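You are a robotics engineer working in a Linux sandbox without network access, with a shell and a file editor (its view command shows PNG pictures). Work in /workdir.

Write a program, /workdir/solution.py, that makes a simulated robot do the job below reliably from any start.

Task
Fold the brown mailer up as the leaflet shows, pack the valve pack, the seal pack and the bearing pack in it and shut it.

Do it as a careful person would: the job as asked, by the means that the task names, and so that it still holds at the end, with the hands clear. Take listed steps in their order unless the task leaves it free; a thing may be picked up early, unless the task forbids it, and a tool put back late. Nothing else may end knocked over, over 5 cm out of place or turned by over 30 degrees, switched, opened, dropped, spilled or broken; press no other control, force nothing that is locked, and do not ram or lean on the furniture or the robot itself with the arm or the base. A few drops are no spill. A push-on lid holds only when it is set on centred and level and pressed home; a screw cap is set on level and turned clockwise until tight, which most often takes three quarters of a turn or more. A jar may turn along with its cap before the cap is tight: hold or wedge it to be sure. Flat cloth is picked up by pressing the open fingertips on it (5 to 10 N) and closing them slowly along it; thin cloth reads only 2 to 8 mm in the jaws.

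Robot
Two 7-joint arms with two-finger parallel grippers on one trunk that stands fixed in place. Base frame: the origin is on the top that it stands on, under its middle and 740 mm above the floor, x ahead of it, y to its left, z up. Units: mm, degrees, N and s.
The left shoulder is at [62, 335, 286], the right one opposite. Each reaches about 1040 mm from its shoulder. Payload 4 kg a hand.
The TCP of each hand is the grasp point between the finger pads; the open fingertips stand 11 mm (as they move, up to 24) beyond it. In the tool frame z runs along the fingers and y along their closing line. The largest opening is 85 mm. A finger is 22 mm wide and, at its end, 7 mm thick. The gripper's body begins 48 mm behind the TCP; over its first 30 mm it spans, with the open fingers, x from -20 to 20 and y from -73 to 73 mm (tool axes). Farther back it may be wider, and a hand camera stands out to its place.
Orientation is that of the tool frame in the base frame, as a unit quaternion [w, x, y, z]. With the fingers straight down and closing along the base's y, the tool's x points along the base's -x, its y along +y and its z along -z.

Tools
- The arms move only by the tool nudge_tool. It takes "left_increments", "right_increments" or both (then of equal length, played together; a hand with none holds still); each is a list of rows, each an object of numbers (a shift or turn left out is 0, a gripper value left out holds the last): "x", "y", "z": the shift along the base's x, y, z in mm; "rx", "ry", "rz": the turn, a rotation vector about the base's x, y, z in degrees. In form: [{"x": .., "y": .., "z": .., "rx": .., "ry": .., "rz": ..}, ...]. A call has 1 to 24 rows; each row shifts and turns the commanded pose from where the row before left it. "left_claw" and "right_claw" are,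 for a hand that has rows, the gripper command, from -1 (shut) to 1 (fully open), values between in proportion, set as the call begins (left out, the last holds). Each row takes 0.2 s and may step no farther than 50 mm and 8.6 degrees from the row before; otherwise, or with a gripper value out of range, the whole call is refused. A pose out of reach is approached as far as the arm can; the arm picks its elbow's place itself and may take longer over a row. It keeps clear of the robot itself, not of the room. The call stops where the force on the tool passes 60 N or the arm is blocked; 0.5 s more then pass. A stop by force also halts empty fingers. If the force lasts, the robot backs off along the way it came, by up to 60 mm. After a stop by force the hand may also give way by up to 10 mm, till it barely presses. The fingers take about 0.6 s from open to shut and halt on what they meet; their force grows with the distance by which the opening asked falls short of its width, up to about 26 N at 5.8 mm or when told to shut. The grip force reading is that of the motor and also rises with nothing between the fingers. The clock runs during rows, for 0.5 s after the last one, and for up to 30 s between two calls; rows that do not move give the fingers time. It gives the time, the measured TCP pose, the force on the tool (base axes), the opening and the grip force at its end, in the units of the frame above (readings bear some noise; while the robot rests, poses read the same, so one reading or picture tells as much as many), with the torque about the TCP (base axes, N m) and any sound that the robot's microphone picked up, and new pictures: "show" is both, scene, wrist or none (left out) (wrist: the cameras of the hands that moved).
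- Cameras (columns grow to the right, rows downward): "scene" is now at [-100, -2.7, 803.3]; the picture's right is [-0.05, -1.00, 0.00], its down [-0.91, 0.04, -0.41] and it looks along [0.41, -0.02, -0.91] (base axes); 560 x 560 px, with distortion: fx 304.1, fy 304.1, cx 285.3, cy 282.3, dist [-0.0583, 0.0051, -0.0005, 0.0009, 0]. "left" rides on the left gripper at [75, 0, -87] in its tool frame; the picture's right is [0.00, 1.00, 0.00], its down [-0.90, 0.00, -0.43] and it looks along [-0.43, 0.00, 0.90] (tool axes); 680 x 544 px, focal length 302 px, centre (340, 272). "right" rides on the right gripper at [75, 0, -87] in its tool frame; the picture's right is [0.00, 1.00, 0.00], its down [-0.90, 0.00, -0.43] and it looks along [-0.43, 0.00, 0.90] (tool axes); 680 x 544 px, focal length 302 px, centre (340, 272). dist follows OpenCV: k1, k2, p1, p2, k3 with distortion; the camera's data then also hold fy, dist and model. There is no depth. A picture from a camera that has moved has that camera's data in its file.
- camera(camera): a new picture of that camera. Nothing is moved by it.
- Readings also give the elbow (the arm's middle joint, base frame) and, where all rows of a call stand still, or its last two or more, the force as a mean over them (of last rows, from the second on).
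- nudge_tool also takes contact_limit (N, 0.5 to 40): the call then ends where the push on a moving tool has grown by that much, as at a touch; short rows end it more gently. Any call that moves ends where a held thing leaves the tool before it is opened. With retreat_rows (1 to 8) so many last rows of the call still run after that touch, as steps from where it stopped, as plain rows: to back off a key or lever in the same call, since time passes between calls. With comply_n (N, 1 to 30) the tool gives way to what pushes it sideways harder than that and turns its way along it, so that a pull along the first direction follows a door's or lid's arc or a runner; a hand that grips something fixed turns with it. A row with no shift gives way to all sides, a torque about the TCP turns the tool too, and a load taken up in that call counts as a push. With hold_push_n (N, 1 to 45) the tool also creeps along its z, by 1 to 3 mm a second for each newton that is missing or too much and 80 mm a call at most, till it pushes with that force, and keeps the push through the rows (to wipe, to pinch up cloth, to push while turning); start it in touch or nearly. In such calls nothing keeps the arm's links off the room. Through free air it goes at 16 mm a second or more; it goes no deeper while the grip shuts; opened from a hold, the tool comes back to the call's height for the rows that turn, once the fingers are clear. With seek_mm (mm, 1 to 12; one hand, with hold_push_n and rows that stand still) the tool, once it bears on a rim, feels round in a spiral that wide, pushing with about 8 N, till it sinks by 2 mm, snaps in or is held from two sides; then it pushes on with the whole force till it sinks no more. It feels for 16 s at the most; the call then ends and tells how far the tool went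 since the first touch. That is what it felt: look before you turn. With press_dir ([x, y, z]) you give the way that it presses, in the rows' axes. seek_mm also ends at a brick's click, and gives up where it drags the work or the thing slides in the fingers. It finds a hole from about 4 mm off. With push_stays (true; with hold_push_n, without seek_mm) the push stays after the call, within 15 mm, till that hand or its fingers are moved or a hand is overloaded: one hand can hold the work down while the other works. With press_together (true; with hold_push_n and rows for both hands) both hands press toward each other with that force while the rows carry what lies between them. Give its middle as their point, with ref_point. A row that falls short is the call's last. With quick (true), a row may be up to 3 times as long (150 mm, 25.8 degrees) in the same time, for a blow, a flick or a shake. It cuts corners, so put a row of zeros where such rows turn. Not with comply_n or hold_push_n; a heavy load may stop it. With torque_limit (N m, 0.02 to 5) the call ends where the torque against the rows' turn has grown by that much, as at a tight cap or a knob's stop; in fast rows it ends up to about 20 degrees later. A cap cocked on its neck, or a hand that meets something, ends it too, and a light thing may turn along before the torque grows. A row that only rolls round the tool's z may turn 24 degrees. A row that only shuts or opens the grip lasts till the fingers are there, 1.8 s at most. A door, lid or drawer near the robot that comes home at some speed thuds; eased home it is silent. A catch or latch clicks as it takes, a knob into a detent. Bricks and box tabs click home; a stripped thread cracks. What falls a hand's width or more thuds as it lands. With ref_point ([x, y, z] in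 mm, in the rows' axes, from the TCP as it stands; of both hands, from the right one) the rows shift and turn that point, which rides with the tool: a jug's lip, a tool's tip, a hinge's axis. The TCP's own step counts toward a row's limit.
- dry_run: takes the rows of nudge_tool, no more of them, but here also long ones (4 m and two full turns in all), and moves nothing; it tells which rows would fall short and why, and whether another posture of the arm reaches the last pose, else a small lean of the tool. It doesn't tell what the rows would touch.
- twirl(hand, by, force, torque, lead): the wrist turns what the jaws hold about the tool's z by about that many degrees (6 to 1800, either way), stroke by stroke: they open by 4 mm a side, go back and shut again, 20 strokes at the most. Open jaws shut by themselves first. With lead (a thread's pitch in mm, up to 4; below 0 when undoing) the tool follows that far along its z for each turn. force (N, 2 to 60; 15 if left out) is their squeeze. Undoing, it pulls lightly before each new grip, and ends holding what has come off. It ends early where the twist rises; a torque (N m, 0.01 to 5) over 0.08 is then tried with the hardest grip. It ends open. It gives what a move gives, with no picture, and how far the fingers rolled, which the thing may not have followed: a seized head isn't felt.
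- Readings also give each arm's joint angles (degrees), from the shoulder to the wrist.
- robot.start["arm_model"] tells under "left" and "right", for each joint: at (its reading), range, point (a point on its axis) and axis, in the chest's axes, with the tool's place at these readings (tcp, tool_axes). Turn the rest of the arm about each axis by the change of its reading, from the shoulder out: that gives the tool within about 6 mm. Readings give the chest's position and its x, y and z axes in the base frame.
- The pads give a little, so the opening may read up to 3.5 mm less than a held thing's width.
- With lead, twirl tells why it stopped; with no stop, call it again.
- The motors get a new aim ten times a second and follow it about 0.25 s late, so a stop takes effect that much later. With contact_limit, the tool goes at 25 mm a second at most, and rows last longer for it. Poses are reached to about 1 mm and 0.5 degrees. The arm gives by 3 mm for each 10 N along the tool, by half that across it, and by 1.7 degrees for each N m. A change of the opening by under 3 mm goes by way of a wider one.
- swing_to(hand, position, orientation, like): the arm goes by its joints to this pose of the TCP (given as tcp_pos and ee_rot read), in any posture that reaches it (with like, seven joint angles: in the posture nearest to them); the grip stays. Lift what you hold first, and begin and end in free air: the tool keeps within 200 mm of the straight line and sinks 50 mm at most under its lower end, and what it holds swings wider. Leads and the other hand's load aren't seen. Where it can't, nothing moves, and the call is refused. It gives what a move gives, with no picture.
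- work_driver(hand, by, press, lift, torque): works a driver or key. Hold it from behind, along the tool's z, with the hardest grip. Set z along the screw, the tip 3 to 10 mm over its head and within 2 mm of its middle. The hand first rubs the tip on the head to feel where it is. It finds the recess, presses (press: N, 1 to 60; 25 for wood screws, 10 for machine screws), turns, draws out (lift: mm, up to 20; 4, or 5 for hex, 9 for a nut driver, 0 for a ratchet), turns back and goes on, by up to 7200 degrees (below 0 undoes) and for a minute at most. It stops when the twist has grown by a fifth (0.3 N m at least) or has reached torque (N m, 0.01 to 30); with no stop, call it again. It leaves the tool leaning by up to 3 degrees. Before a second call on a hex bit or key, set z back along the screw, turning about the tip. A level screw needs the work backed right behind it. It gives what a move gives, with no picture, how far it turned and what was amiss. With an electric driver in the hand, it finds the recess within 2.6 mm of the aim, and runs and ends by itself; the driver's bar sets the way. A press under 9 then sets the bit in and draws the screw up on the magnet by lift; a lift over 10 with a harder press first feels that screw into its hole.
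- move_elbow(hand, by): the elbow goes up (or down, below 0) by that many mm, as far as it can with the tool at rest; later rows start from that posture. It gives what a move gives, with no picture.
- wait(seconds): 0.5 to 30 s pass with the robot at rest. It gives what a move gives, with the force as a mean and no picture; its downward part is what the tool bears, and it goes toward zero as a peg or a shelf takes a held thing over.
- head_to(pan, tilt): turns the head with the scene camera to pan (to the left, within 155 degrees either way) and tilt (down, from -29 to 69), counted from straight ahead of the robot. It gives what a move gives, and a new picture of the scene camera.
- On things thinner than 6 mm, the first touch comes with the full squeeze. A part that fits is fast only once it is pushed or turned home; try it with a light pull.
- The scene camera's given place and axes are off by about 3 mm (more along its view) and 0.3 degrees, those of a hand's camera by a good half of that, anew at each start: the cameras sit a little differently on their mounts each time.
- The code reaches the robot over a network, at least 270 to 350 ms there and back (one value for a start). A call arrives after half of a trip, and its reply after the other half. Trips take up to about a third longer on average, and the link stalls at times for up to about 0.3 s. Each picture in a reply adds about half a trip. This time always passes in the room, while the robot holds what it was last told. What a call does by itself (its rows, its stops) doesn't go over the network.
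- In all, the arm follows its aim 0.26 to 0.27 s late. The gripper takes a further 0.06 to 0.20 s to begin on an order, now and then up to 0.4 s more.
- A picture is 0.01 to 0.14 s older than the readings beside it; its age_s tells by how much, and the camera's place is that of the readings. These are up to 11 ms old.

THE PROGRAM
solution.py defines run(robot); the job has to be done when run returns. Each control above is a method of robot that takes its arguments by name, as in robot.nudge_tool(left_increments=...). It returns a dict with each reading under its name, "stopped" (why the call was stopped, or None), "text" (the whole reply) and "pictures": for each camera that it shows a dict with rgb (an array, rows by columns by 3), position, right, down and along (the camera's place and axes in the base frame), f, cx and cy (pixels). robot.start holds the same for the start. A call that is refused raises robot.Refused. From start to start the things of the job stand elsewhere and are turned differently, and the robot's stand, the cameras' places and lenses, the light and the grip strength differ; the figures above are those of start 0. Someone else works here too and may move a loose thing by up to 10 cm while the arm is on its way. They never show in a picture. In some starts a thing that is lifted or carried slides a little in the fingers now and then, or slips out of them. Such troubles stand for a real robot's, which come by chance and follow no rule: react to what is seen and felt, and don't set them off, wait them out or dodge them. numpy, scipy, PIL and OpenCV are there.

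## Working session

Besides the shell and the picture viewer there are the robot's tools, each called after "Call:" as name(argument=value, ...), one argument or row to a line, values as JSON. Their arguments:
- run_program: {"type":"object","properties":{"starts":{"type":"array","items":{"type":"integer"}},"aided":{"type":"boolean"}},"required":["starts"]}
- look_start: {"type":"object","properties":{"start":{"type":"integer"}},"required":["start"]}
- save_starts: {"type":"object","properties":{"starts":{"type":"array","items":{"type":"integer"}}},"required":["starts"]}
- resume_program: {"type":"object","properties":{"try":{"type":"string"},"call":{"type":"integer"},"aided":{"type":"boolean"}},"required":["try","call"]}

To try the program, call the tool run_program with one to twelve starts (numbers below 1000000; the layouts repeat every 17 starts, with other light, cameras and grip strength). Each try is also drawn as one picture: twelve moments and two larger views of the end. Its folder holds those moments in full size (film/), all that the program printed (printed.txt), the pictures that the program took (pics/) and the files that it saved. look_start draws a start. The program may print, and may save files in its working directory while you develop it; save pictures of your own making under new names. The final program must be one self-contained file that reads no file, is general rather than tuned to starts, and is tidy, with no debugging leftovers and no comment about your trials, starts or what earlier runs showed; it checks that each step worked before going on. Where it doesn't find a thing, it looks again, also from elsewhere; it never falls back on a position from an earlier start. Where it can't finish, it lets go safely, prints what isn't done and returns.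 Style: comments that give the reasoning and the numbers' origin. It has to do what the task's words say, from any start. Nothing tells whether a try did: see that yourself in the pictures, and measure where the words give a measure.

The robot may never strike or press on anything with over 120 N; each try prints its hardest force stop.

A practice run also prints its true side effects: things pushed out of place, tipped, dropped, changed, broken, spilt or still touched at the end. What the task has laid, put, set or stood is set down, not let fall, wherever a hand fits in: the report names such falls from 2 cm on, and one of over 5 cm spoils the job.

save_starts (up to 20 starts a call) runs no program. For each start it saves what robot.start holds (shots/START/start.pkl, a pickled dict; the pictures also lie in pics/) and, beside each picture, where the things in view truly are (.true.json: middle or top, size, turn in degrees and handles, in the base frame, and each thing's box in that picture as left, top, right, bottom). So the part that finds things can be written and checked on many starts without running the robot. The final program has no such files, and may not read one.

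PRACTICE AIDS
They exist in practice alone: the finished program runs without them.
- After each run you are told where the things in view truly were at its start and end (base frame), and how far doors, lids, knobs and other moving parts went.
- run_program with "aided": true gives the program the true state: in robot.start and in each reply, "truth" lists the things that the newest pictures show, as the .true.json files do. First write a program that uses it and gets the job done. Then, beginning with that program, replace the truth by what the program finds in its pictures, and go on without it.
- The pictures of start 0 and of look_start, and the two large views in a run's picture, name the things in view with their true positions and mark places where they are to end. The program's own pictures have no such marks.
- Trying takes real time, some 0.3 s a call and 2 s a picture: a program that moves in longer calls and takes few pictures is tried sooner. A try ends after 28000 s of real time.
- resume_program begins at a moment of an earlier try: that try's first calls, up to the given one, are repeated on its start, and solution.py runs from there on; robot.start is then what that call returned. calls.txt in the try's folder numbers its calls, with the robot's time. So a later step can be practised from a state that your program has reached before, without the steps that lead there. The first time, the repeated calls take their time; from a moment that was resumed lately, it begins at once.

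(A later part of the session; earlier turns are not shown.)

```bash
cd /workdir; wc -l dev/core.py dev/rig.py dev/see.py dev/scene.py dev/plans.py dev/place.py dev/job.py dev/dbg.py; cat dev/b.sh; cat dev/sub.py; ls; diff -rq /tmp/dev_054 dev | head
```

```text
   393 dev/core.py
   381 dev/rig.py
   457 dev/see.py
   154 dev/scene.py
   525 dev/plans.py
   241 dev/place.py
   565 dev/job.py
   147 dev/dbg.py
  2863 total
cd /workdir; cat dev/core.py dev/rig.py dev/see.py dev/scene.py dev/plans.py dev/place.py dev/job.py "$@" > solution.py
def sub(f,a,b,n=1):
    f='/workdir/dev/'+f+'.py'; s=open(f).read(); assert s.count(a)>=1,(f,a); assert n==0 or s.count(a)==n,(f,a,s.count(a)); open(f,'w').write(s.replace(a,b))
data
dev
mock
pics
rep
runs
shots
snap52
solution.py
start0
Only in dev: q28.py
Only in dev: q29.py
Only in dev: q30.py
Only in dev: q31.py
```

```bash
cd /workdir; cat dev/job.py
```

```text
# ----------------------------------------------------------------- the job

def split(items, *lengths):
    cuts = np.cumsum(lengths).tolist()
    return [items[a:b] for a, b in zip((0, *cuts), (*cuts, None))]


def bent_apart(one, other, panels):
    """How far these panels' corners lie from where they are in the other state, in the mailer frame."""
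    return max((np.linalg.norm(one.on(name, PANEL_POINTS[name]) - other.on(name, PANEL_POINTS[name]), axis=1).max()
                for name in panels), default=0)


# The front wall can be gripped from 40 degrees on; the back wall counts as raised from 55.
RAISED = {"front": 40, "back": 55}


class Job:
    def __init__(self, robot):
        self.rig = Rig(robot)
        self.scene = Scene(self.rig)
        self.chooser = self.work = self.hold = self.taken = self.before = self.set_at = None
        self.clicks = 0

    # -- what all steps share

    def holds_so(self, hand, hold):
        """Whether the hand is holding just so already. An overload ends its press."""
        return (hand in self.rig.pressing and self.rig.force(hand)[2] > hold.newtons / 2
                and max(gap(self.hold.poses[-1], hold.poses[-1])) < 0.5)

    def approach(self, step):
        """Bring one hand to the start of the best plan that it can get to, and the other over the place to hold."""
        rig, box = self.rig, self.scene.box
        for way in self.chooser.pairings(step, box, self.holds_so)[:8]:
            helper = OTHER[way.hand]
            goals = {way.hand: box.place(way.plan.poses[0])}
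            if not self.holds_so(helper, way.hold):
                goals[helper] = box.place(way.hold.poses[0])
            self.let_go(goals)
            if rig.go(goals, self.scene.cloud(), {way.hand: way.plan.opening, helper: way.hold.opening}):
                return way
        raise Slip("the arms find no way to work together")

    def hold_down(self, hand, hold):
        rig, box = self.rig, self.scene.box
        for pose, jaws in zip(hold.poses[1:], hold.jaws[1:]):
            rig.stroke(hand, [box.place(pose)], jaws, step=15)
        if hold.opening and not hold.jaws[-1]:
            self.check_card(hand)
        rig.press(hand, hold.newtons)
        if hold.newtons > 30:
            rig.brace(hand, hold.newtons, 0)
        self.hold = hold
        self.scene.expect(hold.folds)

    def begin(self, make, *part):
        """Get ready for a step; gives the working hand, its plan and its path.

        The step is planned anew if a look from close by shows the mailer to lie otherwise."""
        scene = self.scene
        for _ in range(3):
            planned = scene.box
            step = make(planned, *part)
            way = self.approach(step)
            off = apart(planned, scene.look())
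            if off > 40:
                raise Slip("the mailer lies elsewhere")
            if off < 12 and bent_apart(planned, scene.box, step.folds) < 6:
                break
        if OTHER[way.hand] not in self.rig.pressing:
            self.hold_down(OTHER[way.hand], way.hold)
            scene.look()
        self.before = scene.box
        scene.expect(step.folds)
        return way.hand, way.plan, [scene.box.place(pose) for pose in way.plan.poses]

    def check_card(self, hand):
        """Card reads about 3 mm in the jaws."""
        self.rig.gripping.add(hand)
        if not 1 < self.rig.width(hand) < 6:
            raise Slip("the fingers missed the card")

    def take(self, hand, pose):
        self.rig.stroke(hand, [pose], step=25)
        self.rig.move(hand, [pose], 0)
        self.check_card(hand)

    def let_go(self, hands=HANDS):
        rig = self.rig
        for hand in rig.gripping & set(hands):
            rig.gripping.discard(hand)
            at = rig.pose(hand)
            rig.move(hand, [at] * 2 + [drawn(at, 45)], GRIP_JAWS + 8)

    def attempt(self, action, *part):
        """Do an action, as far as it goes, and look what came of it."""
        try:
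            self.put_back()
            action(*part)
        except Slip:
            self.let_go()
        self.scene.look()
        if self.scene.in_doubt:
            self.stand_back()
            self.scene.look()
        return self.scene.box

    def stand_back(self):
        self.let_go()
        with contextlib.suppress(Slip):
            self.scene.park()

    def put_back(self):
        """Once the long walls stand, a mailer that has left the work place is drawn back to it by its front wall."""
        rig, scene, planned = self.rig, self.scene, self.scene.box
        if not self.work or apart(planned, self.work) < 35 or lid_down(planned) > 20:
            return
        ways = [Pairing(0, hand, plan) for plan in grips([planned], "front") for hand in HANDS]
        if tow := self.chooser.tow(planned, self.work, ways, AT_A_PINCH):
            hand, (approach, grip) = tow.grip.hand, tow.grip.plan.poses
            self.let_go()
            if (rig.go({hand: planned.place(approach), OTHER[hand]: tow.aside}, scene.cloud(), {hand: GRIP_JAWS})
                    and apart(planned, scene.look()) < 6):
                self.take(hand, scene.box.place(grip))
                self.drag(tow)
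                self.let_go()
                scene.look()

    def insist(self, panel, aim, least, action, *part):
        """Repeat an action till the panel rests at the aim; in the end the least will do."""
        for _ in range(4):
            if self.attempt(action, *part).folds[panel] >= aim:
                return
        if self.scene.box.folds[panel] < least:
            raise Trouble("a panel does not stay folded")

    # -- front and back walls

    def raise_long_walls(self):
        scene = self.scene
        scene.survey()
        self.chooser = Chooser(self.rig, scene.room)
        work, tip = self.chooser.places(scene.box)
        for _ in range(14):
            if not any(scene.box.folds.values()):
                self.clear_way(work, tip)
            box = scene.box
            tipped = box.folds["back"] > RAISED["back"]
            if tipped and apart(box, work) < 20:
                self.work = work
                return self.insist("front", 72, 62, self.overfold)
            if box.folds["front"] > RAISED["front"]:
                self.attempt(self.haul, None if tipped else tip, work)
            elif tipped or box.folds["front"] or self.chooser.direct_way(box, tip):
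                self.attempt(self.prise, "front")
            else:
                self.attempt(self.swing, tip)
        raise Trouble("the long walls do not come up")

    def swing(self, goal):
        found = self.chooser.swing(self.scene.box, goal)
        if not found:
            raise Trouble("there is no room to work on the mailer")
        pivot, angle, _ = found
        hand, _, path = self.begin(swinging, pivot, angle)
        self.scene.box = swung(self.scene.box, pivot, angle)
        self.rig.stroke(hand, path[1:], step=15)

    def prise(self, panel):
        """The finger comes down lightly on the table, and is pushed on against the edge till it has its bite."""
        rig = self.rig
        hand, plan, (_, low, *path) = self.begin(prising_up, panel)
        push, deeper = self.scene.box.axes @ plan.push, 0
        rig.brace(OTHER[hand], self.hold.newtons, 0.45 * BITE_N * push)
        rig.stroke(hand, [low], rest=1)
        bearing, height = rig.force(hand)[2], min(rig.point(hand, END + corner)[2] for corner in FINGERTIP)
        lift = (bearing - 2.5) / 3 if bearing > 1.5 else -np.clip(height + 0.5, 0.5, 2.5)
        *arc, off = [shifted(pose, lift * W) for pose in path]
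        for _ in range(4):
            rig.stroke(hand, [shifted(arc[0], deeper * push)], step=6, rest=2)
            # Friction on the table is no part of the bite.
            missing = BITE_N + rig.force(hand) @ push + 0.5 * max(rig.force(hand)[2], 0)
            if abs(missing) < 3.5 or self.before.folds[panel] >= 6:
                break
            deeper += np.clip(missing / 1.5, -3, 5)
        else:
            if missing > BITE_N / 2:
                rig.move(hand, [shifted(low, 15 * W)])
                raise Slip("no edge was felt")
        rig.stroke(hand, [shifted(pose, deeper * max(cos(angle), 0) * push) for pose, angle in zip(arc, PRISED)])
        rig.stroke(hand, [off])

    def haul(self, tip, work):
        """With the front wall in hand: to the tipping place, the floor tipped, on to the work place; as far as one grip serves."""
        rig, scene, chooser = self.rig, self.scene, self.chooser
        planned = scene.box
        for tow in chooser.hauls(planned, tip, work):
            hand, poses = tow.grip.hand, tow.grip.plan.poses
            if rig.go({hand: planned.place(poses[0]), OTHER[hand]: tow.aside}, scene.cloud(), {hand: CARRY_JAWS}):
                break
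        else:
            raise Trouble("no arm can move the mailer")
        if apart(planned, scene.look()) > 12:
            return
        scene.expect({"front": CARRIED})
        self.take(hand, scene.box.place(poses[1]))
        # The wall's edge sticks on a pad as the jaws draw it upright, so the grip ends up to 6 mm short.
        short = np.clip(rig.pose(hand)[0][2] - poses[1][0][2], 0, 8) * W @ poses[1][1]
        poses = [shifted(pose, pose[1] @ short) for pose in poses]
        tow = tow._replace(grip=tow.grip._replace(plan=tow.grip.plan._replace(poses=poses)))
        try:
            self.drag(tow)
            if tow.grip.hold:
                self.tip_floor(tow.grip)
                tow = chooser.tow(scene.box, work, [tow.grip], AT_A_PINCH)
                if tow and rig.go({OTHER[hand]: tow.aside}, scene.cloud()):
                    self.drag(tow)
        finally:
            scene.expect({"front": 58})
        _, bending, easing, _ = split(self.in_hand(hand, poses), 2, 4, 3)
        rig.stroke(hand, bending, rest=8)
        rig.stroke(hand, easing)
        self.let_go()

    def in_hand(self, hand, poses):
        """The path of a grip on the front wall, shifted to where the hand has it now."""
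        path = [self.scene.box.place(pose) for pose in poses]
        return [shifted(pose, (self.rig.aim[hand][0] - path[1][0]) * (1, 1, 0)) for pose in path]

    def drag(self, tow):
        """The wall is lifted by 1 mm on the way, which eases the friction."""
        path = [state.place(tow.grip.plan.poses[1]) for state in tow.way]
        self.scene.box = self.scene.box.moved(tow.way[-1].x, tow.way[-1].y, tow.way[-1].yaw)
        self.rig.stroke(tow.grip.hand, [shifted(pose, W) for pose in path[1:]] + path[-1:], step=25)

    def tip_floor(self, grip):
        """The other hand holds the back wall flat till the floor stands upright.

        From there the floor itself pins the crease to the table, as a strut
        with 14 N, and can go on to 141 degrees."""
        rig, scene, hand, helper = self.rig, self.scene, grip.hand, OTHER[grip.hand]
        if not rig.go({helper: scene.look().place(grip.hold.poses[0])}, scene.cloud(), {helper: 0}):
            raise Slip("the other hand cannot get to the lid")
        box = scene.look()
        self.hold_down(helper, grip.hold)
        _, up, over, back = split(self.in_hand(hand, grip.plan.poses), 2 + len(LEFT_OFF), len(TIP_UP), len(TIP_OVER))
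        scene.expect(self.chooser.tipping.folds)
        rig.stroke(hand, up + [shifted(up[-1], -3.5 * W)], rest=2)
        sink = 3.5 + np.clip((14 - rig.force(hand)[2]) / 3.3, -2, 3)
        rig.stroke(hand, [shifted(up[-1], -sink * W)])
        upright = tipping_states(box)[len(TIP_UP) - 1]
        if not any(rig.go({helper: aside}, upright.to_base(upright.points())) for aside in self.chooser.waits(box, grip)):
            rig.stroke(hand, up[::-1] + back[-1:])
            raise Slip("the other hand cannot leave the lid")
        rig.stroke(hand, [shifted(pose, -sink * share * W) for pose, share in zip(over, (1, 0.8, 0.5, 0, 0, 0))])
        rig.wait(CREEP)
        rig.stroke(hand, back)
        scene.expect({"front": CARRIED}, LOCKED * 2)
        scene.look()

    def overfold(self):
        hand, _, path = self.begin(overfolding)
        self.rig.stroke(hand, path[1:-4], rest=12)
        self.rig.stroke(hand, path[-4:])

    # -- ears and side walls

    def fold_ears(self):
        for ear in EARS:
            self.insist(ear, 70, 58, self.fold_ear, ear)

    def fold_ear(self, ear):
        # It may have been bent back against something as its wall rose.
        self.scene.doubts[ear] = MOVED
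        hand, _, path = self.begin(ear_folding, ear)
        self.scene.doubts[PANELS[ear][0]] = MOVED / 3
        self.rig.stroke(hand, path[1:-3], rest=3)
        self.rig.stroke(hand, path[-3:])

    def raise_outer_walls(self):
        for s in (1, -1):
            self.raise_outer_wall(s)

    def raise_outer_wall(self, s):
        """The outer wall is lifted by the inner one, which can be gripped once it stands at 40 degrees to the table."""
        for _ in range(6):
            if sum(self.scene.box.folds[name, s] for name in ("outer", "top", "inner")) < 40:
                self.attempt(self.prise, ("inner", s))
            elif self.attempt(self.bend, outer_lifting, s).folds["outer", s] >= 38:
                return
        if self.scene.box.folds["outer", s] < 28:
            raise Trouble("an outer wall does not stay up")

    def bend(self, make, *part):
        """Grip an end panel, take it round, wait a moment and ease it back."""
        hand, _, path = self.begin(make, *part)
        self.take(hand, path[1])
        self.rig.stroke(hand, path[2:-3], rest=3)
        self.rig.stroke(hand, path[-3:])
        self.let_go([hand])

    def roll_inner_walls(self):
        """Each of a wall's two tabs clicks home. Failing the clicks, a wall that stays upright by itself is locked too."""
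        for s in (1, -1):
            self.clicks = 0
            for _ in range(4):
                if self.scene.box.folds["outer", s] < 25:
                    self.raise_outer_wall(s)
                self.attempt(self.roll, s)
                if self.clicks >= 2:
                    break
            else:
                if self.scene.box.folds["outer", s] < 82:
                    raise Trouble("an inner wall does not stay in its slots")
                self.expect_locked(s)

    def expect_locked(self, s):
        self.scene.expect(UPRIGHT | {"back": 87} | {ear: min(self.scene.box.folds[ear], 100) for ear in EARS}, 3)
        self.scene.expect(side_folds(s, 90, 180) | {ear: 90 for ear in EARS if ear[1] == s}, LOCKED)

    def roll(self, s):
        rig, scene = self.rig, self.scene
        free = scene.box
        # The other hand may have brushed these walls.
        scene.doubts |= {("outer", s): MOVED, ("inner", s): MOVED}
        hand, _, path = self.begin(rolling, s)
        helper, scene.box = OTHER[hand], self.before
        if min(scene.box.folds[name] for name in UPRIGHT) < 80:
            self.let_walls_out(helper, free)
            raise Slip("the long walls were not drawn upright")
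        _, bending, closing, (*pinching, pinch) = split(path, 1, len(BENDING) + 1, len(CLOSING) - 1)
        level = rig.pose(helper)[0][2]
        try:
            for poses, jaws in [(bending, None), (closing, None), *(([pose] * 2, jaws) for pose, jaws in zip(pinching, ROLL_JAWS[1:]))]:
                rig.stroke(hand, poses, jaws, step=15)
                if level - rig.pose(helper)[0][2] > 8:
                    raise Slip("the box has slipped from under the other hand")
                if np.linalg.norm(rig.force(hand)) > 25 or rig.width(hand) > rig.opening[hand] + 9:
                    raise Slip("the inner wall has caught on something")
            if not free.rolled():
                # From 91 degrees on, the long walls' corners would catch the side wall's top: the ears are let go.
                rig.move(helper, [shifted(rig.pose(helper), mm * W) for mm in (2, 4, 6)], rig.width(helper) + 15)
            for _ in range(3):
                if self.press_home(hand, pinch):
                    break
                rig.move(hand, [shifted(pinch, 2 * W)] * 2, ROLL_JAWS[-2])
        finally:
            at = rig.pose(hand)
            rig.move(hand, [shifted(at, 4 * W)] * 2 + [shifted(at, 80 * W - 12 * free.axes[:, 1])], rig.width(hand) + (16 if self.clicks >= 2 else 28))
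            if self.clicks >= 2:
                self.expect_locked(s)
            else:
                scene.expect(side_folds(s, 55, 100))
                self.let_walls_out(helper, free)

    def let_walls_out(self, hand, free):
        """The hand on the ears goes back the way it came, so that it drags none of them along."""
        if not free.rolled():
            for pose, jaws in list(zip(self.hold.poses, self.hold.jaws))[-2::-1]:
                self.rig.move(hand, [shifted(self.scene.box.place(pose), 3 * W)], jaws, step=15)
            self.scene.expect({name: free.folds[name] for name in self.hold.folds})

    def press_home(self, hand, pinch):
        """Only a full pinch brings the tabs over their slots, but it also jams them: the jaws ease while the palm presses."""
        rig = self.rig
        rig.stroke(hand, [pinch] * 2, 0)
        if not 7 < rig.width(hand) < 14 or rig.force(hand)[2] > 28:
            raise Slip("the jaws did not close on the three layers of card")
        for jaws in (0, 6, 9.5):
            rig.move(hand, [rig.aim[hand]], jaws, rest=6, hold_push_n=45, press_dir=[0, 0, -1])
            self.clicks += rig.reply["text"].count("click")
            if self.clicks >= 2:
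                return True
        return False

    # -- packs

    def clear_way(self, work, tip):
        """Set packs aside that the card would sweep along, or that lie where the hands will work."""
        scene = self.scene
        box = scene.box
        way = self.chooser.direct_way(box, tip) or (self.chooser.swing(box, tip) or [[]])[-1]
        self.taken = swept_by([box, *way, *towed(tip, work)], 12) | swept_by([work.folded({"back": 90})], 40)
        for name in list(scene.packs) * 3:
            if name in scene.packs and read(self.taken, scene.packs[name].points()).any():
                with contextlib.suppress(Trouble):
                    self.carry(name, self.spare_places)
                if name not in scene.packs:
                    scene.search(name)
                scene.look()

    def spare_places(self, name):
        others = [cv2.convexHull(pack.corners(15)[:, :2].astype(np.float32))[:, 0] for n, pack in self.scene.packs.items() if n != name]
        return self.chooser.spare_places(self.scene.packs[name], self.taken | painted(others))

    def berths(self, name):
        return [berth(self.scene.box, name, self.scene.packs[name].size[1])]

    def pack_all(self):
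        for name in BERTHS:
            self.pack(name)

    def pack(self, name):
        """A pack that no arm can both grip and set in its berth is first moved to where it can be gripped upright."""
        scene = self.scene
        for _ in range(7):
            if name not in scene.packs and not scene.search(name):
                raise Trouble(f"the {name} is not in sight")
            if stowed(scene.packs[name], scene.box):
                del scene.packs[name]
                return
            with contextlib.suppress(Slip):
                self.put_back()
                direct = self.chooser.carries(scene.packs[name], self.berths(name), scene.box)
                self.carry(name, self.berths if direct else self.spare_places)
        raise Trouble(f"the {name} could not be brought into the box")

    def reach_over(self, name, targets):
        """Hover over a pack and see it from there; gives the hand, its grasp and the target."""
        rig, scene = self.rig, self.scene
        for _ in range(4):
            pack = scene.packs[name]
            for hand, grasp, target in self.chooser.carries(pack, targets(name), scene.box)[:8]:
                over, above = (shifted(within(pose, grasp.poses[0]), HOVER * W) for pose in (pack.pose(), target))
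                aside = rig.parked(OTHER[hand], rig.survey(hand, stack([over, above]), grasp.opening)[1])
                if (aside and rig.can_carry(hand, over, above, aside, scene.cloud(without=name))
                        and rig.go({hand: over, OTHER[hand]: aside}, scene.cloud(), {hand: grasp.opening})):
                    break
            else:
                raise Trouble(f"no arm can move the {name}")
            seen = scene.search(name, pack)
            if not seen:
                break
            # A pack looks the same from both ends.
            spin = wrap(2 * (seen.yaw - pack.yaw)) / 2
            scene.packs[name] = seen._replace(yaw=pack.yaw + spin)
            if seen.size == pack.size and abs(spin) < 15 and np.linalg.norm(within(seen.pose(), grasp.poses[0])[0] - rig.pose(hand)[0] + HOVER * W) < 25:
                return hand, grasp, target
        raise Slip(f"the {name} was lost from sight")

    def carry(self, name, targets):
        rig, scene = self.rig, self.scene
        hand, grasp, target = self.reach_over(name, targets)
        pack, width = scene.packs.pop(name), grasp.jaws[0]
        take = within(pack.pose(), grasp.poses[0])

        def check():
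            if abs(rig.width(hand) - width) > 8:
                raise Slip(f"the {name} is not in the hand")

        def bring(place, in_box):
            if not rig.go({hand: shifted(within(place, grasp.poses[0]), HOVER * W)}, scene.cloud()):
                raise Slip(f"there is no way for the {name}")
            if in_box:
                berth_in_box = scene.box.local(place)
                place = scene.look().place(berth_in_box)
            down = within(place, grasp.poses[0])
            rig.stroke(hand, [shifted(down, 68 * W)])
            check()
            if not self.lower(hand):
                raise Slip(f"the arm does not get down with the {name}")
            # Where it was set down as planned, it need not be looked for.
            if rig.width(hand) > 12 and abs(rig.pose(hand)[0][2] - down[0][2]) < 22:
                (x, y, _), axes = place
                scene.packs[name] = pack._replace(x=x, y=y, yaw=np.degrees(np.arctan2(axes[1, 0], axes[0, 0])))

        try:
            rig.stroke(hand, [shifted(take, 28 * W)], step=30)
            rig.stroke(hand, [take], step=5, contact_limit=6)
            rig.move(hand, [take] * 2, 0)
            rig.gripping.add(hand)
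            rig.laden.add(hand)
            check()
            rig.stroke(hand, [shifted(take, HOVER * W)], step=30)
            check()
            try:
                bring(target, targets == self.berths)
            except Slip:
                check()
                bring(pack.pose(), False)
        finally:
            if hand in rig.laden and rig.width(hand) > 12:
                self.lower(hand)
            rig.gripping.discard(hand)
            rig.laden.discard(hand)
            at = rig.pose(hand)
            rig.move(hand, [at] * 2 + [shifted(drawn(at, 25), 60 * W)], width + 10)

    def lower(self, hand):
        """Lower what the hand holds till it bears on something. False if the arm does not get that far."""
        rig = self.rig
        for _ in range(2):
            height = rig.point(hand, reach(rig.width(hand)) * W)[2]
            if rig.move(hand, [shifted(rig.aim[hand], (2 - height) * W)], step=5, contact_limit=3) != "out of reach":
                rig.laden.discard(hand)
                return True
            rig.raise_elbow(hand, 0)
        return False

    # -- the lid

    def fold_flaps(self):
        for s in (1, -1):
            self.insist(("wing", s), 81, 72, self.fold_wing, s)
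        self.insist("tuck", 45, 35, self.bend, tuck_folding)

    def fold_wing(self, s):
        """The finger goes on till the crease resists, and waits there while the card creeps."""
        rig = self.rig
        hand, _, path = self.begin(wing_folding, s)
        rig.stroke(hand, path[1:-3])
        rig.move(hand, [shifted(path[-4], -10 * self.before.axes @ self.before.panel("lid")[0][:, 2])], step=2, contact_limit=3.5)
        rig.wait(CREEP)
        rig.stroke(hand, path[-3:])

    def shut_lid(self):
        """With its tuck flap outside the front wall the lid springs back to 60 degrees or less, so one that stays lower has it inside."""
        for _ in range(8):
            down = lid_down(self.scene.box)
            if down > 85:
                return
            if down < 30:
                self.attempt(self.push_lid)
            elif down < 68:
                self.attempt(self.shut)
            else:
                self.attempt(self.push_lid, 94, 91)
        raise Trouble("the lid does not stay shut")

    def push_lid(self, *angles):
        hand, _, path = self.begin(lid_lowering, *angles)
        stopped = self.rig.move(hand, path[1:-2], step=15, rest=10, contact_limit=12)
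        self.rig.stroke(hand, [shifted(self.rig.pose(hand), 20 * W)] if stopped else path[-2:])

    def shut(self):
        rig = self.rig
        hand, _, path = self.begin(shutting)
        bending, entering, closing = split(path, 8, 2)
        try:
            rig.stroke(hand, bending, step=15)
            rig.stroke(hand, entering, contact_limit=8)
            rig.stroke(hand, closing, step=15, rest=5)
        finally:
            rig.move(hand, [shifted(rig.pose(hand), 60 * W)], step=12)


STAGES = [("raise the front and back walls", Job.raise_long_walls), ("fold the ears in", Job.fold_ears),
          ("raise the outer walls", Job.raise_outer_walls), ("roll the inner walls into their slots", Job.roll_inner_walls),
          ("pack the three packs", Job.pack_all), ("fold the lid's wings and tuck flap", Job.fold_flaps),
          ("shut the lid", Job.shut_lid)]


def run(robot):
    job = Job(robot)
    for k, (_, stage) in enumerate(STAGES):
        try:
            stage(job)
        except (Trouble, robot.Refused) as why:
            print(f"Stopped: {why}. Not done: " + "; ".join(name for name, _ in STAGES[k:]) + ".")
            break
    if job.scene.box:
        job.stand_back()
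```

```bash
cd /workdir; cat dev/rig.py; cat dev/scene.py
```

```text
# Roughly how many mm the hand's farthest part moves for a degree of each joint.
JOINT_MM = np.array([8, 9, 0, 8, 5, 5, 2])


class Trouble(Exception):
    """A step did not work and cannot be put right."""


class Slip(Trouble):
    """A move went wrong; after a new look it may be tried again."""


def increments(poses):
    rows = []
    for a, b in zip(poses, poses[1:]):
        values = np.concatenate([b[0] - a[0], Rotation.from_matrix(b[1] @ a[1].T).as_rotvec(degrees=True)])
        rows.append(dict(zip(("x", "y", "z", "rx", "ry", "rz"), values.round(5).tolist())))
    return rows


class Rig:
    """Both arms: keeps their commanded poses, plays paths and plans free moves."""

    def __init__(self, robot):
        self.robot, self.reply = robot, robot.start
        self.arms = {h: Arm(robot.start, h) for h in HANDS}
        self.aim = {h: self.commanded(h) for h in HANDS}
        self.opening = {h: 85.0 for h in HANDS}
        self.obstacles = [post_gap]
        self.pressing, self.gripping, self.laden = set(), set(), set()

    # -- readings

    def pose(self, hand):
        w, x, y, z = self.reply[hand + "_ee_rot"]
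        return np.array(self.reply[hand + "_tcp_pos"], float), Rotation.from_quat([x, y, z, w]).as_matrix()

    def point(self, hand, part):
        place, axes = self.pose(hand)
        return place + axes @ np.asarray(part, float)

    def force(self, hand):
        return np.array(self.reply[hand + "_contact_force"], float)

    def commanded(self, hand):
        """Where the hand is aimed: a load pushes it back by 0.3 mm a newton along the tool and half that across it."""
        place, axes = self.pose(hand)
        force = self.force(hand) @ axes
        return place - axes @ (force * (0.15, 0.15, 0.3)) * (np.linalg.norm(force) > 3), axes

    def width(self, hand):
        return self.reply[hand + "_gripper_width"]

    def joint_places(self, hand):
        start = self.robot.start
        model = start["arm_model"][hand]
        points, axes = np.array(model["point"], float), np.array(model["axis"], float)
        for k, angle in enumerate(np.subtract(self.reply[hand + "_joint angles"], model["at"])):
            spin = turn(unit(axes[k]), angle)
            points[k:], axes[k:] = (points[k:] - points[k]) @ spin.T + points[k], axes[k:] @ spin.T
        return points @ np.array(start["chest axes"]) + start["chest position"]

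    def picture(self, camera):
        return self.robot.camera(camera=camera)["pictures"][camera]

    def turn_head(self, pan, tilt):
        self.reply = self.robot.head_to(pan=float(pan), tilt=float(tilt))
        return self.reply["pictures"]["scene"]

    def wait(self, seconds):
        self.reply = self.robot.wait(seconds=seconds)

    # -- plain moves

    def play(self, paths, grip=None, step=45.0, swivel=8.0, rest=0, **options):
        """Run the hands through their poses side by side. Tells what stopped them, if anything did."""
        hands = list(paths)
        rows, at = [], {h: self.aim[h] for h in hands}
        for k in range(max(map(len, paths.values()))):
            goal = {h: paths[h][min(k, len(paths[h]) - 1)] for h in hands}
            n = int(max(1, *np.ceil([np.divide(gap(at[h], goal[h]), (step, swivel)).max() - 1e-6 for h in hands])))
            rows += [{h: between(at[h], goal[h], t / n) for h in hands} for t in range(1, n + 1)]
            at = goal
        rows += rows[-1:] * rest
        self.opening.update(grip or {})
        self.pressing -= set(hands)
        claws = {h + "_claw": float(np.clip(mm / 42.5 - 1, -1, 1)) for h, mm in (grip or {}).items()}
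        while rows:
            steps = {h: increments([self.aim[h]] + [row[h] for row in rows[:24]]) for h in hands}
            self.reply = self.robot.nudge_tool(**{h + "_increments": steps[h] for h in hands}, **claws, **options)
            why = self.reply["stopped"] or "out of reach" * ("out of reach" in self.reply["text"])
            self.aim.update({h: self.commanded(h) if why or "hold_push_n" in options else rows[:24][-1][h] for h in hands})
            # Card that slips from between open fingers also counts as a held thing that is lost.
            if "left the tool" in why and not self.gripping & set(hands):
                done = int(re.search(r"row (\d+)", why)[1])
                return self.play({h: [row[h] for row in rows[done:] or rows[-1:]] for h in hands}, **options)
            if why:
                return why
            del rows[:24]
        return ""

    def move(self, hand, poses, grip=None, **options):
        return self.play({hand: poses}, None if grip is None else {hand: grip}, **options)

    def stroke(self, hand, poses, grip=None, **options):
        """A move that nothing should stop."""
        if why := self.move(hand, poses, grip, **options):
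            raise Slip(why)

    def settle(self, hand):
        """In free air the reading is the truth: the next rows then make up for what the arm is off by."""
        self.aim[hand] = self.pose(hand)

    def press(self, hand, newtons, shift=0):
        """Press straight down, and keep pressing while the other hand works."""
        self.move(hand, [shifted(self.aim[hand], shift)], rest=4, hold_push_n=newtons, push_stays=True, press_dir=[0, 0, -1])
        self.pressing.add(hand)

    def brace(self, hand, newtons, against):
        """An arm that presses also pushes sideways, by up to 17 N. Shift it, at 1.5 N a mm, till it leans against this push."""
        for _ in range(2):
            wrong = (self.force(hand) - against) * (1, 1, 0)
            if np.linalg.norm(wrong) > 5:
                self.press(hand, newtons, wrong / 1.5)

    def lift_off(self, hand, mm=13):
        """A pressing hand is aimed 12 mm or more into the table and would drag the card along: it lifts straight up first."""
        for _ in range(3):
            self.aim[hand] = self.commanded(hand)
            self.move(hand, [shifted(self.pose(hand), mm * W)])
            if np.linalg.norm(self.force(hand)) < 3:
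                break
        self.settle(hand)

    def raise_elbow(self, hand, within=60):
        """The elbow wanders as the hand moves; the plans assume it at its highest."""
        arm = self.arms[hand]
        for least in (within, 90):
            off = arm.elbow(arm.joints(self.pose(hand))) - self.reply[hand + "_elbow"]
            if np.linalg.norm(off) > least:
                with contextlib.suppress(self.robot.Refused):
                    self.reply = self.robot.move_elbow(hand=hand, by=float(max(off[2], 0) + 25))

    def take_posture(self, hand, within):
        """Swing to the posture that the plans assume, unless all joints are within so many degrees of it."""
        place, axes = self.pose(hand)
        joints = self.arms[hand].joints((place, axes))
        if abs(wrap(joints - self.reply[hand + "_joint angles"])).max() > within:
            x, y, z, w = Rotation.from_matrix(axes).as_quat().tolist()
            with contextlib.suppress(self.robot.Refused):
                self.reply = self.robot.swing_to(hand=hand, position=place.tolist(), orientation=[w, x, y, z], like=joints.tolist())
                self.settle(hand)

    # -- planning

    def survey(self, hand, path, opening):
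        """Room (mm) to the joint limits and the fixed things at each pose of a stacked path, and the arm's balls."""
        arm = self.arms[hand]
        q = arm.joints(path)
        room, balls = arm.slack(q), arm.balls(path, q, opening)
        for obstacle in self.obstacles:
            room = np.minimum(room, (obstacle(balls[..., 6:, :3]) - balls[..., 6:, 3]).min(-1))
        # The hand and its camera against both arms' feet and shoulders.
        for foot in self.arms.values():
            off = balls[..., 20:, :3] - foot.shoulder
            off[..., 2] = np.maximum(off[..., 2], 0)
            room = np.minimum(room, (np.linalg.norm(off, axis=-1) - balls[..., 20:, 3] - 55).min(-1))
        return room, balls

    def margins(self, hand, path, opening, other, cloud):
        """At each pose of a stacked path: room for the arm, its gap to the other arm, two to the cloud, one to the table."""
        room, balls = self.survey(hand, path, opening)
        gaps = np.array([hand_and_jaws_gap(pose, opening, cloud) for pose in zip(*path)])
        if hand in self.laden:
            # A pack lies within 48 mm of the fingertips.
            gaps[:, 1] = cdist(path[0] + path[1] @ END, cloud).min(1) - 48
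        return np.column_stack([room, ball_gap(balls, other), gaps, hand_corners(path, opening)[..., 2].min(1)])

    def free_path(self, hand, start, goal, other, cloud, opening):
        """A way that clears the card, the room and the other arm; None if none is found."""
        arm, ends = self.arms[hand], stack([start, goal])
        at_ends = np.vstack([self.margins(hand, stack([end]), opening, other, cloud) for end in (start, goal)]) - 2.5
        if at_ends[1, 1] < -2.5:
            return None

        def free(path, tight=True):
            """How many poses in a row are clear. The two ends are given, so less is asked near them."""
            away = cdist(path[0], ends[0])[..., None]
            more = np.maximum(0.15 * (away - 45), 0.4 * (away - 10) * (0, 0, 1, 1, 0) * (not tight))
            least = np.minimum((at_ends + np.maximum(more, 0)).min(1), (10, 15, 15, 15, 35))
            return np.argmin([*(self.margins(hand, path, opening, other, cloud) >= least).all(1), False])

        @functools.cache
        def way_out(end, height):
            pose = (start, goal)[end]
            for mm in (0, 60, 140):
                out = drawn(pose, mm)
                path = refine([pose, out, shifted(out, max(0, height - out[0][2]) * W)], 15, 8)
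                if free(stack(path)) == len(path):
                    return path

        def advance(a, b, tight=True):
            """The clear part of the straight way between two sets of joint angles, and whether that is all of it."""
            line = np.linspace(a, b, 2 + int(np.abs((b - a) * JOINT_MM).sum() / 25))
            count = 0
            for k in range(0, len(line), 8):
                count += free(arm.pose(line[k:k + 8]), tight)
                if count < min(k + 8, len(line)):
                    break
            return line[:max(count, 1)], count == len(line)

        # As a person would: out, up, across and down. The arm cuts corners by some 10 mm, so tight ways come last.
        for tight, height in itertools.product((False, True), (0, 120, 160, 200, 290, 360)):
            if (up := way_out(0, height)) and (down := way_out(1, height)):
                line, whole = advance(arm.joints(up[-1]), arm.joints(down[-1]), tight)
                if whole:
                    return thin(up + list(zip(*arm.pose(line))) + down[::-1])
        line = detour(arm, *arm.joints(ends), advance)
        return None if line is None else thin([start, *zip(*arm.pose(line)), goal])

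    def can_carry(self, hand, start, goal, other, cloud):
        """Whether there is a way for a hand with a pack in it while the other hand is at that pose."""
        self.laden.add(hand)
        path = self.free_path(hand, start, goal, self.survey(OTHER[hand], stack([other]), 85)[1], cloud, 60)
        self.laden.remove(hand)
        return path is not None

    def route(self, goals, cloud, grip):
        """Moves that bring one hand or both through free air to their goals; None if there are none."""
        wide = {h: max(self.opening[h], grip.get(h, 0), round(self.width(h)) * (h in self.laden)) for h in HANDS}
        balls = lambda h, path: self.survey(h, stack(path), wide[h])[1]
        for legs in self.orders(goals):
            at, paths = {h: self.pose(h) for h in HANDS}, []
            at.update({h: shifted(at[h], 13 * W) for h, _ in legs if h in self.pressing})
            for h, goal in legs:
                path = self.free_path(h, at[h], goal, balls(OTHER[h], [at[OTHER[h]]]), cloud, wide[h])
                if path is None:
                    break
                at[h] = goal
                paths.append((h, path))
            else:
                break
        else:
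            return None
        moves = []
        while paths:
            (a, one), *paths = paths
            moves.append({a: one[1:]})
            if paths and paths[0][0] != a:
                b, two = paths[0]
                first, second = balls(a, one), balls(b, two)
                # Start the second arm as early as it stays clear of the first.
                for wait in range(0, len(one), 2):
                    if all(ball_gap(first[min(k, len(one) - 1)], second[min(k - wait, len(two) - 1)]) > 15
                           for k in range(wait + 1, len(one) + 1)):
                        moves[-1][b] = (two[:1] * wait + two)[1:]
                        del paths[0]
                        break
        return moves

    def cramped(self, hand, poses):
        """Whether the elbow comes within 250 mm of a fixed thing."""
        arm = self.arms[hand]
        return min(obstacle(arm.elbow(arm.joints(stack(poses)))).min() for obstacle in self.obstacles) < 250

    def legs(self, paths):
        """The paths in parts, after each of which the elbows are seen to. They stray most while the forearm rolls."""
        shares = np.full(max(map(len, paths.values())), 1 / 20)
        for h, path in paths.items():
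            roll = abs(np.diff(self.arms[h].joints(stack([self.aim[h], *path]))[:, 4]))
            shares[:len(path)] = np.maximum(shares[:len(path)], roll / (25 if self.cramped(h, path) else 70))
        part = (np.cumsum(shares) - shares) // 1
        for k in np.unique(part):
            rows = np.flatnonzero(part == k)
            yield {h: path[rows[0]:rows[-1] + 1] for h, path in paths.items() if path[rows[0]:]}

    def follow(self, moves, grip):
        """False if the robot itself ended the way early, as it does when an elbow has strayed toward the other arm."""
        for paths in moves:
            for h in self.pressing & set(paths):
                self.lift_off(h)
            for leg in self.legs(paths):
                stopped = self.play(leg, {h: mm for h, mm in grip.items() if h in leg})
                for h in leg:
                    self.raise_elbow(h, 35 if self.cramped(h, paths[h]) else 60)
                    if self.pose(h)[0][2] > 250 and not self.laden:
                        self.take_posture(h, 90)
                if re.search("force|blocked|left the tool", stopped):
                    raise Slip(stopped)
                if stopped:
                    return False
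            for h in paths:
                self.settle(h)
        return True

    def go(self, goals, cloud, grip=None):
        """Route and follow. False if there is no way."""
        for _ in range(3):
            moves = self.route(goals, cloud, grip or {})
            if moves is None:
                return False
            if self.follow(moves, grip or {}):
                return True
            for hand in set(HANDS) - self.pressing - (self.gripping - self.laden):
                self.raise_elbow(hand, 25)
        return False

    def orders(self, goals):
        """Orders in which the hands can go: directly, or with one of them drawn back first."""
        yield from itertools.permutations(goals.items())
        for h in HANDS:
            if (h not in self.pressing | self.gripping or h in goals) and (aside := self.parked(h)):
                rest = [(o, pose) for o, pose in goals.items() if o != h]
                yield [(h, aside), *rest, *([(h, goals[h])] if h in goals else [])]

    def overhead(self, hand, bearing, far=400, height=290):
        """Pointing down, the camera outermost; the bearing counts from its own shoulder, away from the other arm.

        Any nearer, the upper arm would stand upright, and there the arm may change its posture."""
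        shoulder = self.arms[hand].shoulder
        out = heading(bearing * np.sign(shoulder[1]))
        return shoulder * (1, 1, 0) + far * out + height * W, frame(-W, out)

    def parked(self, hand, busy=None):
        return next(self.asides(hand, busy), None)

    def asides(self, hand, busy):
        """Poses high up and out of the way of the room and of the balls that the other arm will fill."""
        arm = self.arms[hand]
        for bearing in (-13, 20, 50, -40, 80, 120):
            joints = arm.joints(self.overhead(hand, bearing))
            joints[6] = np.clip(arm.joints(self.aim[hand])[6], -100, 100)
            room, balls = self.survey(hand, arm.pose(joints[None]), 85)
            if room[0] > 10 and (busy is None or ball_gap(balls, busy)[0] > 20):
                yield arm.pose(joints)


def detour(arm, start, goal, advance):
    """Joint angles round what is in the way: random trees grow from both ends till they meet, then corners are cut."""
    dice = np.random.default_rng(0)
    trees = [[[start]], [[goal]]]

    def grow(tree, aim):
        way = min(tree, key=lambda way: np.abs((way[-1] - aim) * JOINT_MM).sum())
        line, whole = advance(way[-1], aim)
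        if len(line) > 1:
            tree.append(way + [line[-1]])
        return way + [line[-1]], whole

    for k in range(300):
        own, far = trees[k % 2], trees[1 - k % 2]
        place, axes = arm.pose(own[dice.integers(len(own))][-1])
        swivel = Rotation.from_rotvec(dice.normal(0, dice.uniform(0, 0.4), 3)).as_matrix()
        place = place + dice.normal(0, 110, 3) + max(300 - place[2], 0) * W * dice.uniform(0, 1.2)
        count = len(own)
        out, _ = grow(own, arm.joints((place, swivel @ axes)))
        if len(own) == count:
            continue
        back, whole = grow(far, out[-1])
        if whole:
            corners = (out + back[::-1])[::1 if k % 2 == 0 else -1]
            lines = []
            while len(corners) > 1:
                n = next((n for n in range(len(corners) - 1, 1, -1) if advance(corners[0], corners[n])[1]), 1)
                lines.append(np.linspace(corners[0], corners[n], 30))
                corners = corners[n:]
            return np.vstack(lines)


def thin(path):
    """Drop poses from a fine path so that the rest are about one full row apart."""
    out, last = [path[0]], 0
    for k in range(1, len(path) - 1):
        shift, angle = gap(out[-1], path[k + 1])
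        extra = sum(gap(a, b)[0] for a, b in zip(path[last:k + 1], path[last + 1:])) - shift
        if shift > 45 or angle > 8 or extra > 3:
            out.append(path[k])
            last = k
    return out + [path[-1]]


# --------------------------------------------------------------- the scene

# A pack counts as found from SURE on. A fit is poor if more than STRAY of its outline shows no card;
# the finished box is smaller, and its shaded inside shows little colour.
SURE, STRAY = 0.5, 0.06
# Degrees by which a fold may be off: of a panel that was just worked on, and of one that is locked in.
MOVED, LOCKED = 15.0, 1.5
# The same in mm for the place: of a mailer that was held or left alone, and of one that has slid.
STAYED, SLID = 1.5, 6.0


def is_good(fit):
    return fit.stray < STRAY * (1 + fit.box.rolled()) and fit.edges > 60


class Scene:
    """What is known of the room, the mailer and the packs that lie about, and the looks that keep it true."""

    def __init__(self, rig):
        self.rig, self.eyes = rig, Eyes(rig)
        self.room, self.box, self.packs = None, None, {}
        # box is the mailer as expected, seen the mailer at the last look.
        self.seen, self.in_doubt, self.doubts = None, False, {}

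    def cloud(self, without=None):
        """Points on all that a hand could brush."""
        return np.vstack([self.box.to_base(self.box.points()), *(pack.points() for name, pack in self.packs.items() if name != without)])

    def head_view(self, pan, tilt=60):
        return self.eyes.view("scene", self.rig.turn_head(pan, tilt))

    def head_to(self, point):
        """The head turns about an axis 160 mm behind the origin, 800 mm up."""
        x, y = point[0] + 160, point[1]
        return self.head_view(np.degrees(np.arctan2(y, x)), min(np.degrees(np.arctan2(800, np.hypot(x, y) - 60)), 68))

    def panorama(self):
        return [self.head_view(pan) for pan in (-125, -60, 125, 60, 0)]

    def survey(self):
        rig, eyes = self.rig, self.eyes
        views = [eyes.view(camera, rig.robot.start["pictures"][camera]) for camera in CAMERA_NAMES]
        for hand in HANDS:
            rig.take_posture(hand, 25)
        for _ in range(2):
            views += self.panorama()
            table = find_table([view for view in views if view.camera == "scene"])
            self.box = table and find_blank(views, table)
            if self.box:
                break
            # The arms may hide it: they go straight up, and all cameras look again.
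            rig.play({hand: [shifted(rig.aim[hand], 120 * W)] for hand in HANDS})
            views += [eyes.view(hand) for hand in HANDS]
        else:
            raise Trouble("the mailer is not in sight")
        eyes.learn_colours(views, self.box)
        fit = eyes.fit(views, self.box, {}, 8)
        eyes.adopt(fit)
        self.box = self.seen = fit.box
        self.room = Room([view for view in views if view.camera == "scene"], table, self.box)
        rig.obstacles.append(lambda points: self.room.gap(points))
        # From where they wait, the arms hide other parts of the table.
        self.park()
        views += [self.head_to(foot) for foot, *_ in self.room.leaflets if foot[0] > 0] + [eyes.view(hand) for hand in HANDS]
        self.room = Room([view for view in views if view.camera == "scene"], table, self.box)
        self.find_packs(PACK_SIZES, itertools.chain([views], self.tour()))

    def park(self, hands=HANDS):
        return self.rig.go({hand: pose for hand in hands if (pose := self.rig.parked(hand))}, self.cloud())

    def expect(self, folds, doubt=MOVED):
        """Take these creases to be folded about so till the next look. Those that were never bent stay flat."""
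        self.box = self.box.folded(folds)
        self.doubts |= {name: doubt for name, angle in folds.items() if angle}

    def look(self):
        """Find the mailer's place and folds anew, starting from what is expected."""
        eyes = self.eyes
        views = [self.head_to(self.box.origin), *map(eyes.view, HANDS)]
        fit, slid = (self.fitted(views, self.box, far) for far in (STAYED, SLID))
        if slid.edges > 1.15 * fit.edges and agreement(views, slid.box) > agreement(views, fit.box):
            fit = slid
        if is_good(fit) and fit.edges > 150 and not any(self.box.folds[ear] for ear in EARS):
            eyes.adopt(fit)
        guesses = self.other_guesses(views)
        while not is_good(fit) and (guess := next(guesses, None)):
            fit = max(fit, self.fitted(views, guess, SLID), key=lambda fit: agreement(views, fit.box))
        # Card creeps, a panel may still lean on the finger that bent it, and what stays hidden stays in doubt.
        self.doubts |= {name: max(np.hypot(fit.spread[name], 2.5), 0.6 * doubt) for name, doubt in self.doubts.items()
                        if doubt > LOCKED and fit.spread[name] < 3.3}
        self.doubts = {name: doubt for name, doubt in self.doubts.items() if name not in EARS}
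        self.box, self.seen, self.in_doubt = fit.box, fit.box, not is_good(fit)
        return self.box

    def other_guesses(self, views):
        """The last step may have come to nothing, the mailer may have slid, or someone may have moved it."""
        if self.seen is not self.box:
            yield self.seen
        yield climbed(views, self.box, (24, 12, 6, 3))
        if not any(self.seen.folds.values()) and (blank := find_blank(views, self.room.table)):
            yield blank.folded(self.box.folds)
        yield climbed(views, sought(views, self.box), (24, 12, 6, 3))

    def fitted(self, views, guess, far):
        """The better of two fits: from the guess, and from the folds that a sweep of each doubtful panel finds."""
        other = guess
        for name in PANELS:
            if self.doubts.get(name, 0) > MOVED / 2:
                found = swept(views, other, name)
                # From 45 degrees on an ear is seen against other card; then the way it was folded tells more than its outline.
                if name not in EARS or found.folds[name] < 45:
                    other = found
        guesses = [guess, other][:1 + (max(abs(other.folds[name] - guess.folds[name]) for name in PANELS) > 10)]
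        loose = {name: min(doubt, 4) if name in EARS else doubt for name, doubt in self.doubts.items()}
        fits = [self.eyes.fit(views, box, loose, far) for box in guesses]
        return max(fits, key=lambda fit: agreement(views, fit.box))

    def tour(self):
        """Views from ever new places: each hand looks into the box, if that stands, and down all round its arm's foot."""
        places = [(hand, self.rig.overhead(hand, bearing, 380, 240)) for bearing in (0, 65, -50, 130) for hand in HANDS]
        if self.box.rolled():
            inside = [(hand, self.box.place(((0, 0, 130), frame(-W, side)))) for hand in HANDS for side in (U, -U, -V)]
            places.insert(0, max(inside, key=lambda item: self.rig.survey(item[0], stack(item[1:]), 85)[0][0]))
        for hand, pose in places:
            if self.rig.go({hand: pose}, self.cloud()):
                yield [self.eyes.view(hand), self.head_to(pose[0])]

    def search(self, name, last=None):
        """A pack, looked for from where the hands are and then from elsewhere; it may have been moved or have tumbled."""
        rig = self.rig
        near = last[:2] if last else min((rig.pose(hand)[0] for hand in HANDS), key=lambda place: place[2])
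        views = [*map(self.eyes.view, HANDS), self.head_to(near)]
        pack, odds = fit_pack(views, name, [last[:2]], tumbled=last.size != PACK_SIZES[name]) if last else (None, 0)
        if odds > SURE:
            self.packs[name] = pack
        else:
            self.find_packs([name], itertools.chain([views], self.tour()), tumbled=True)
        return self.packs.get(name)

    def find_packs(self, names, looks, tumbled=False):
        """Go on looking till each of these packs has been seen well; failing that, the best sight of it counts."""
        sure = dict.fromkeys(names, 0)
        for name in names:
            self.packs.pop(name, None)
        for views in looks:
            seeds = pack_seeds(views, self.room.open)
            for name in [name for name in names if sure[name] < SURE]:
                pack, odds = fit_pack(views, name, seeds, tumbled=tumbled)
                if pack and odds > sure[name]:
                    self.packs[name], sure[name] = pack, odds
            if min(sure.values()) >= SURE:
                return
```

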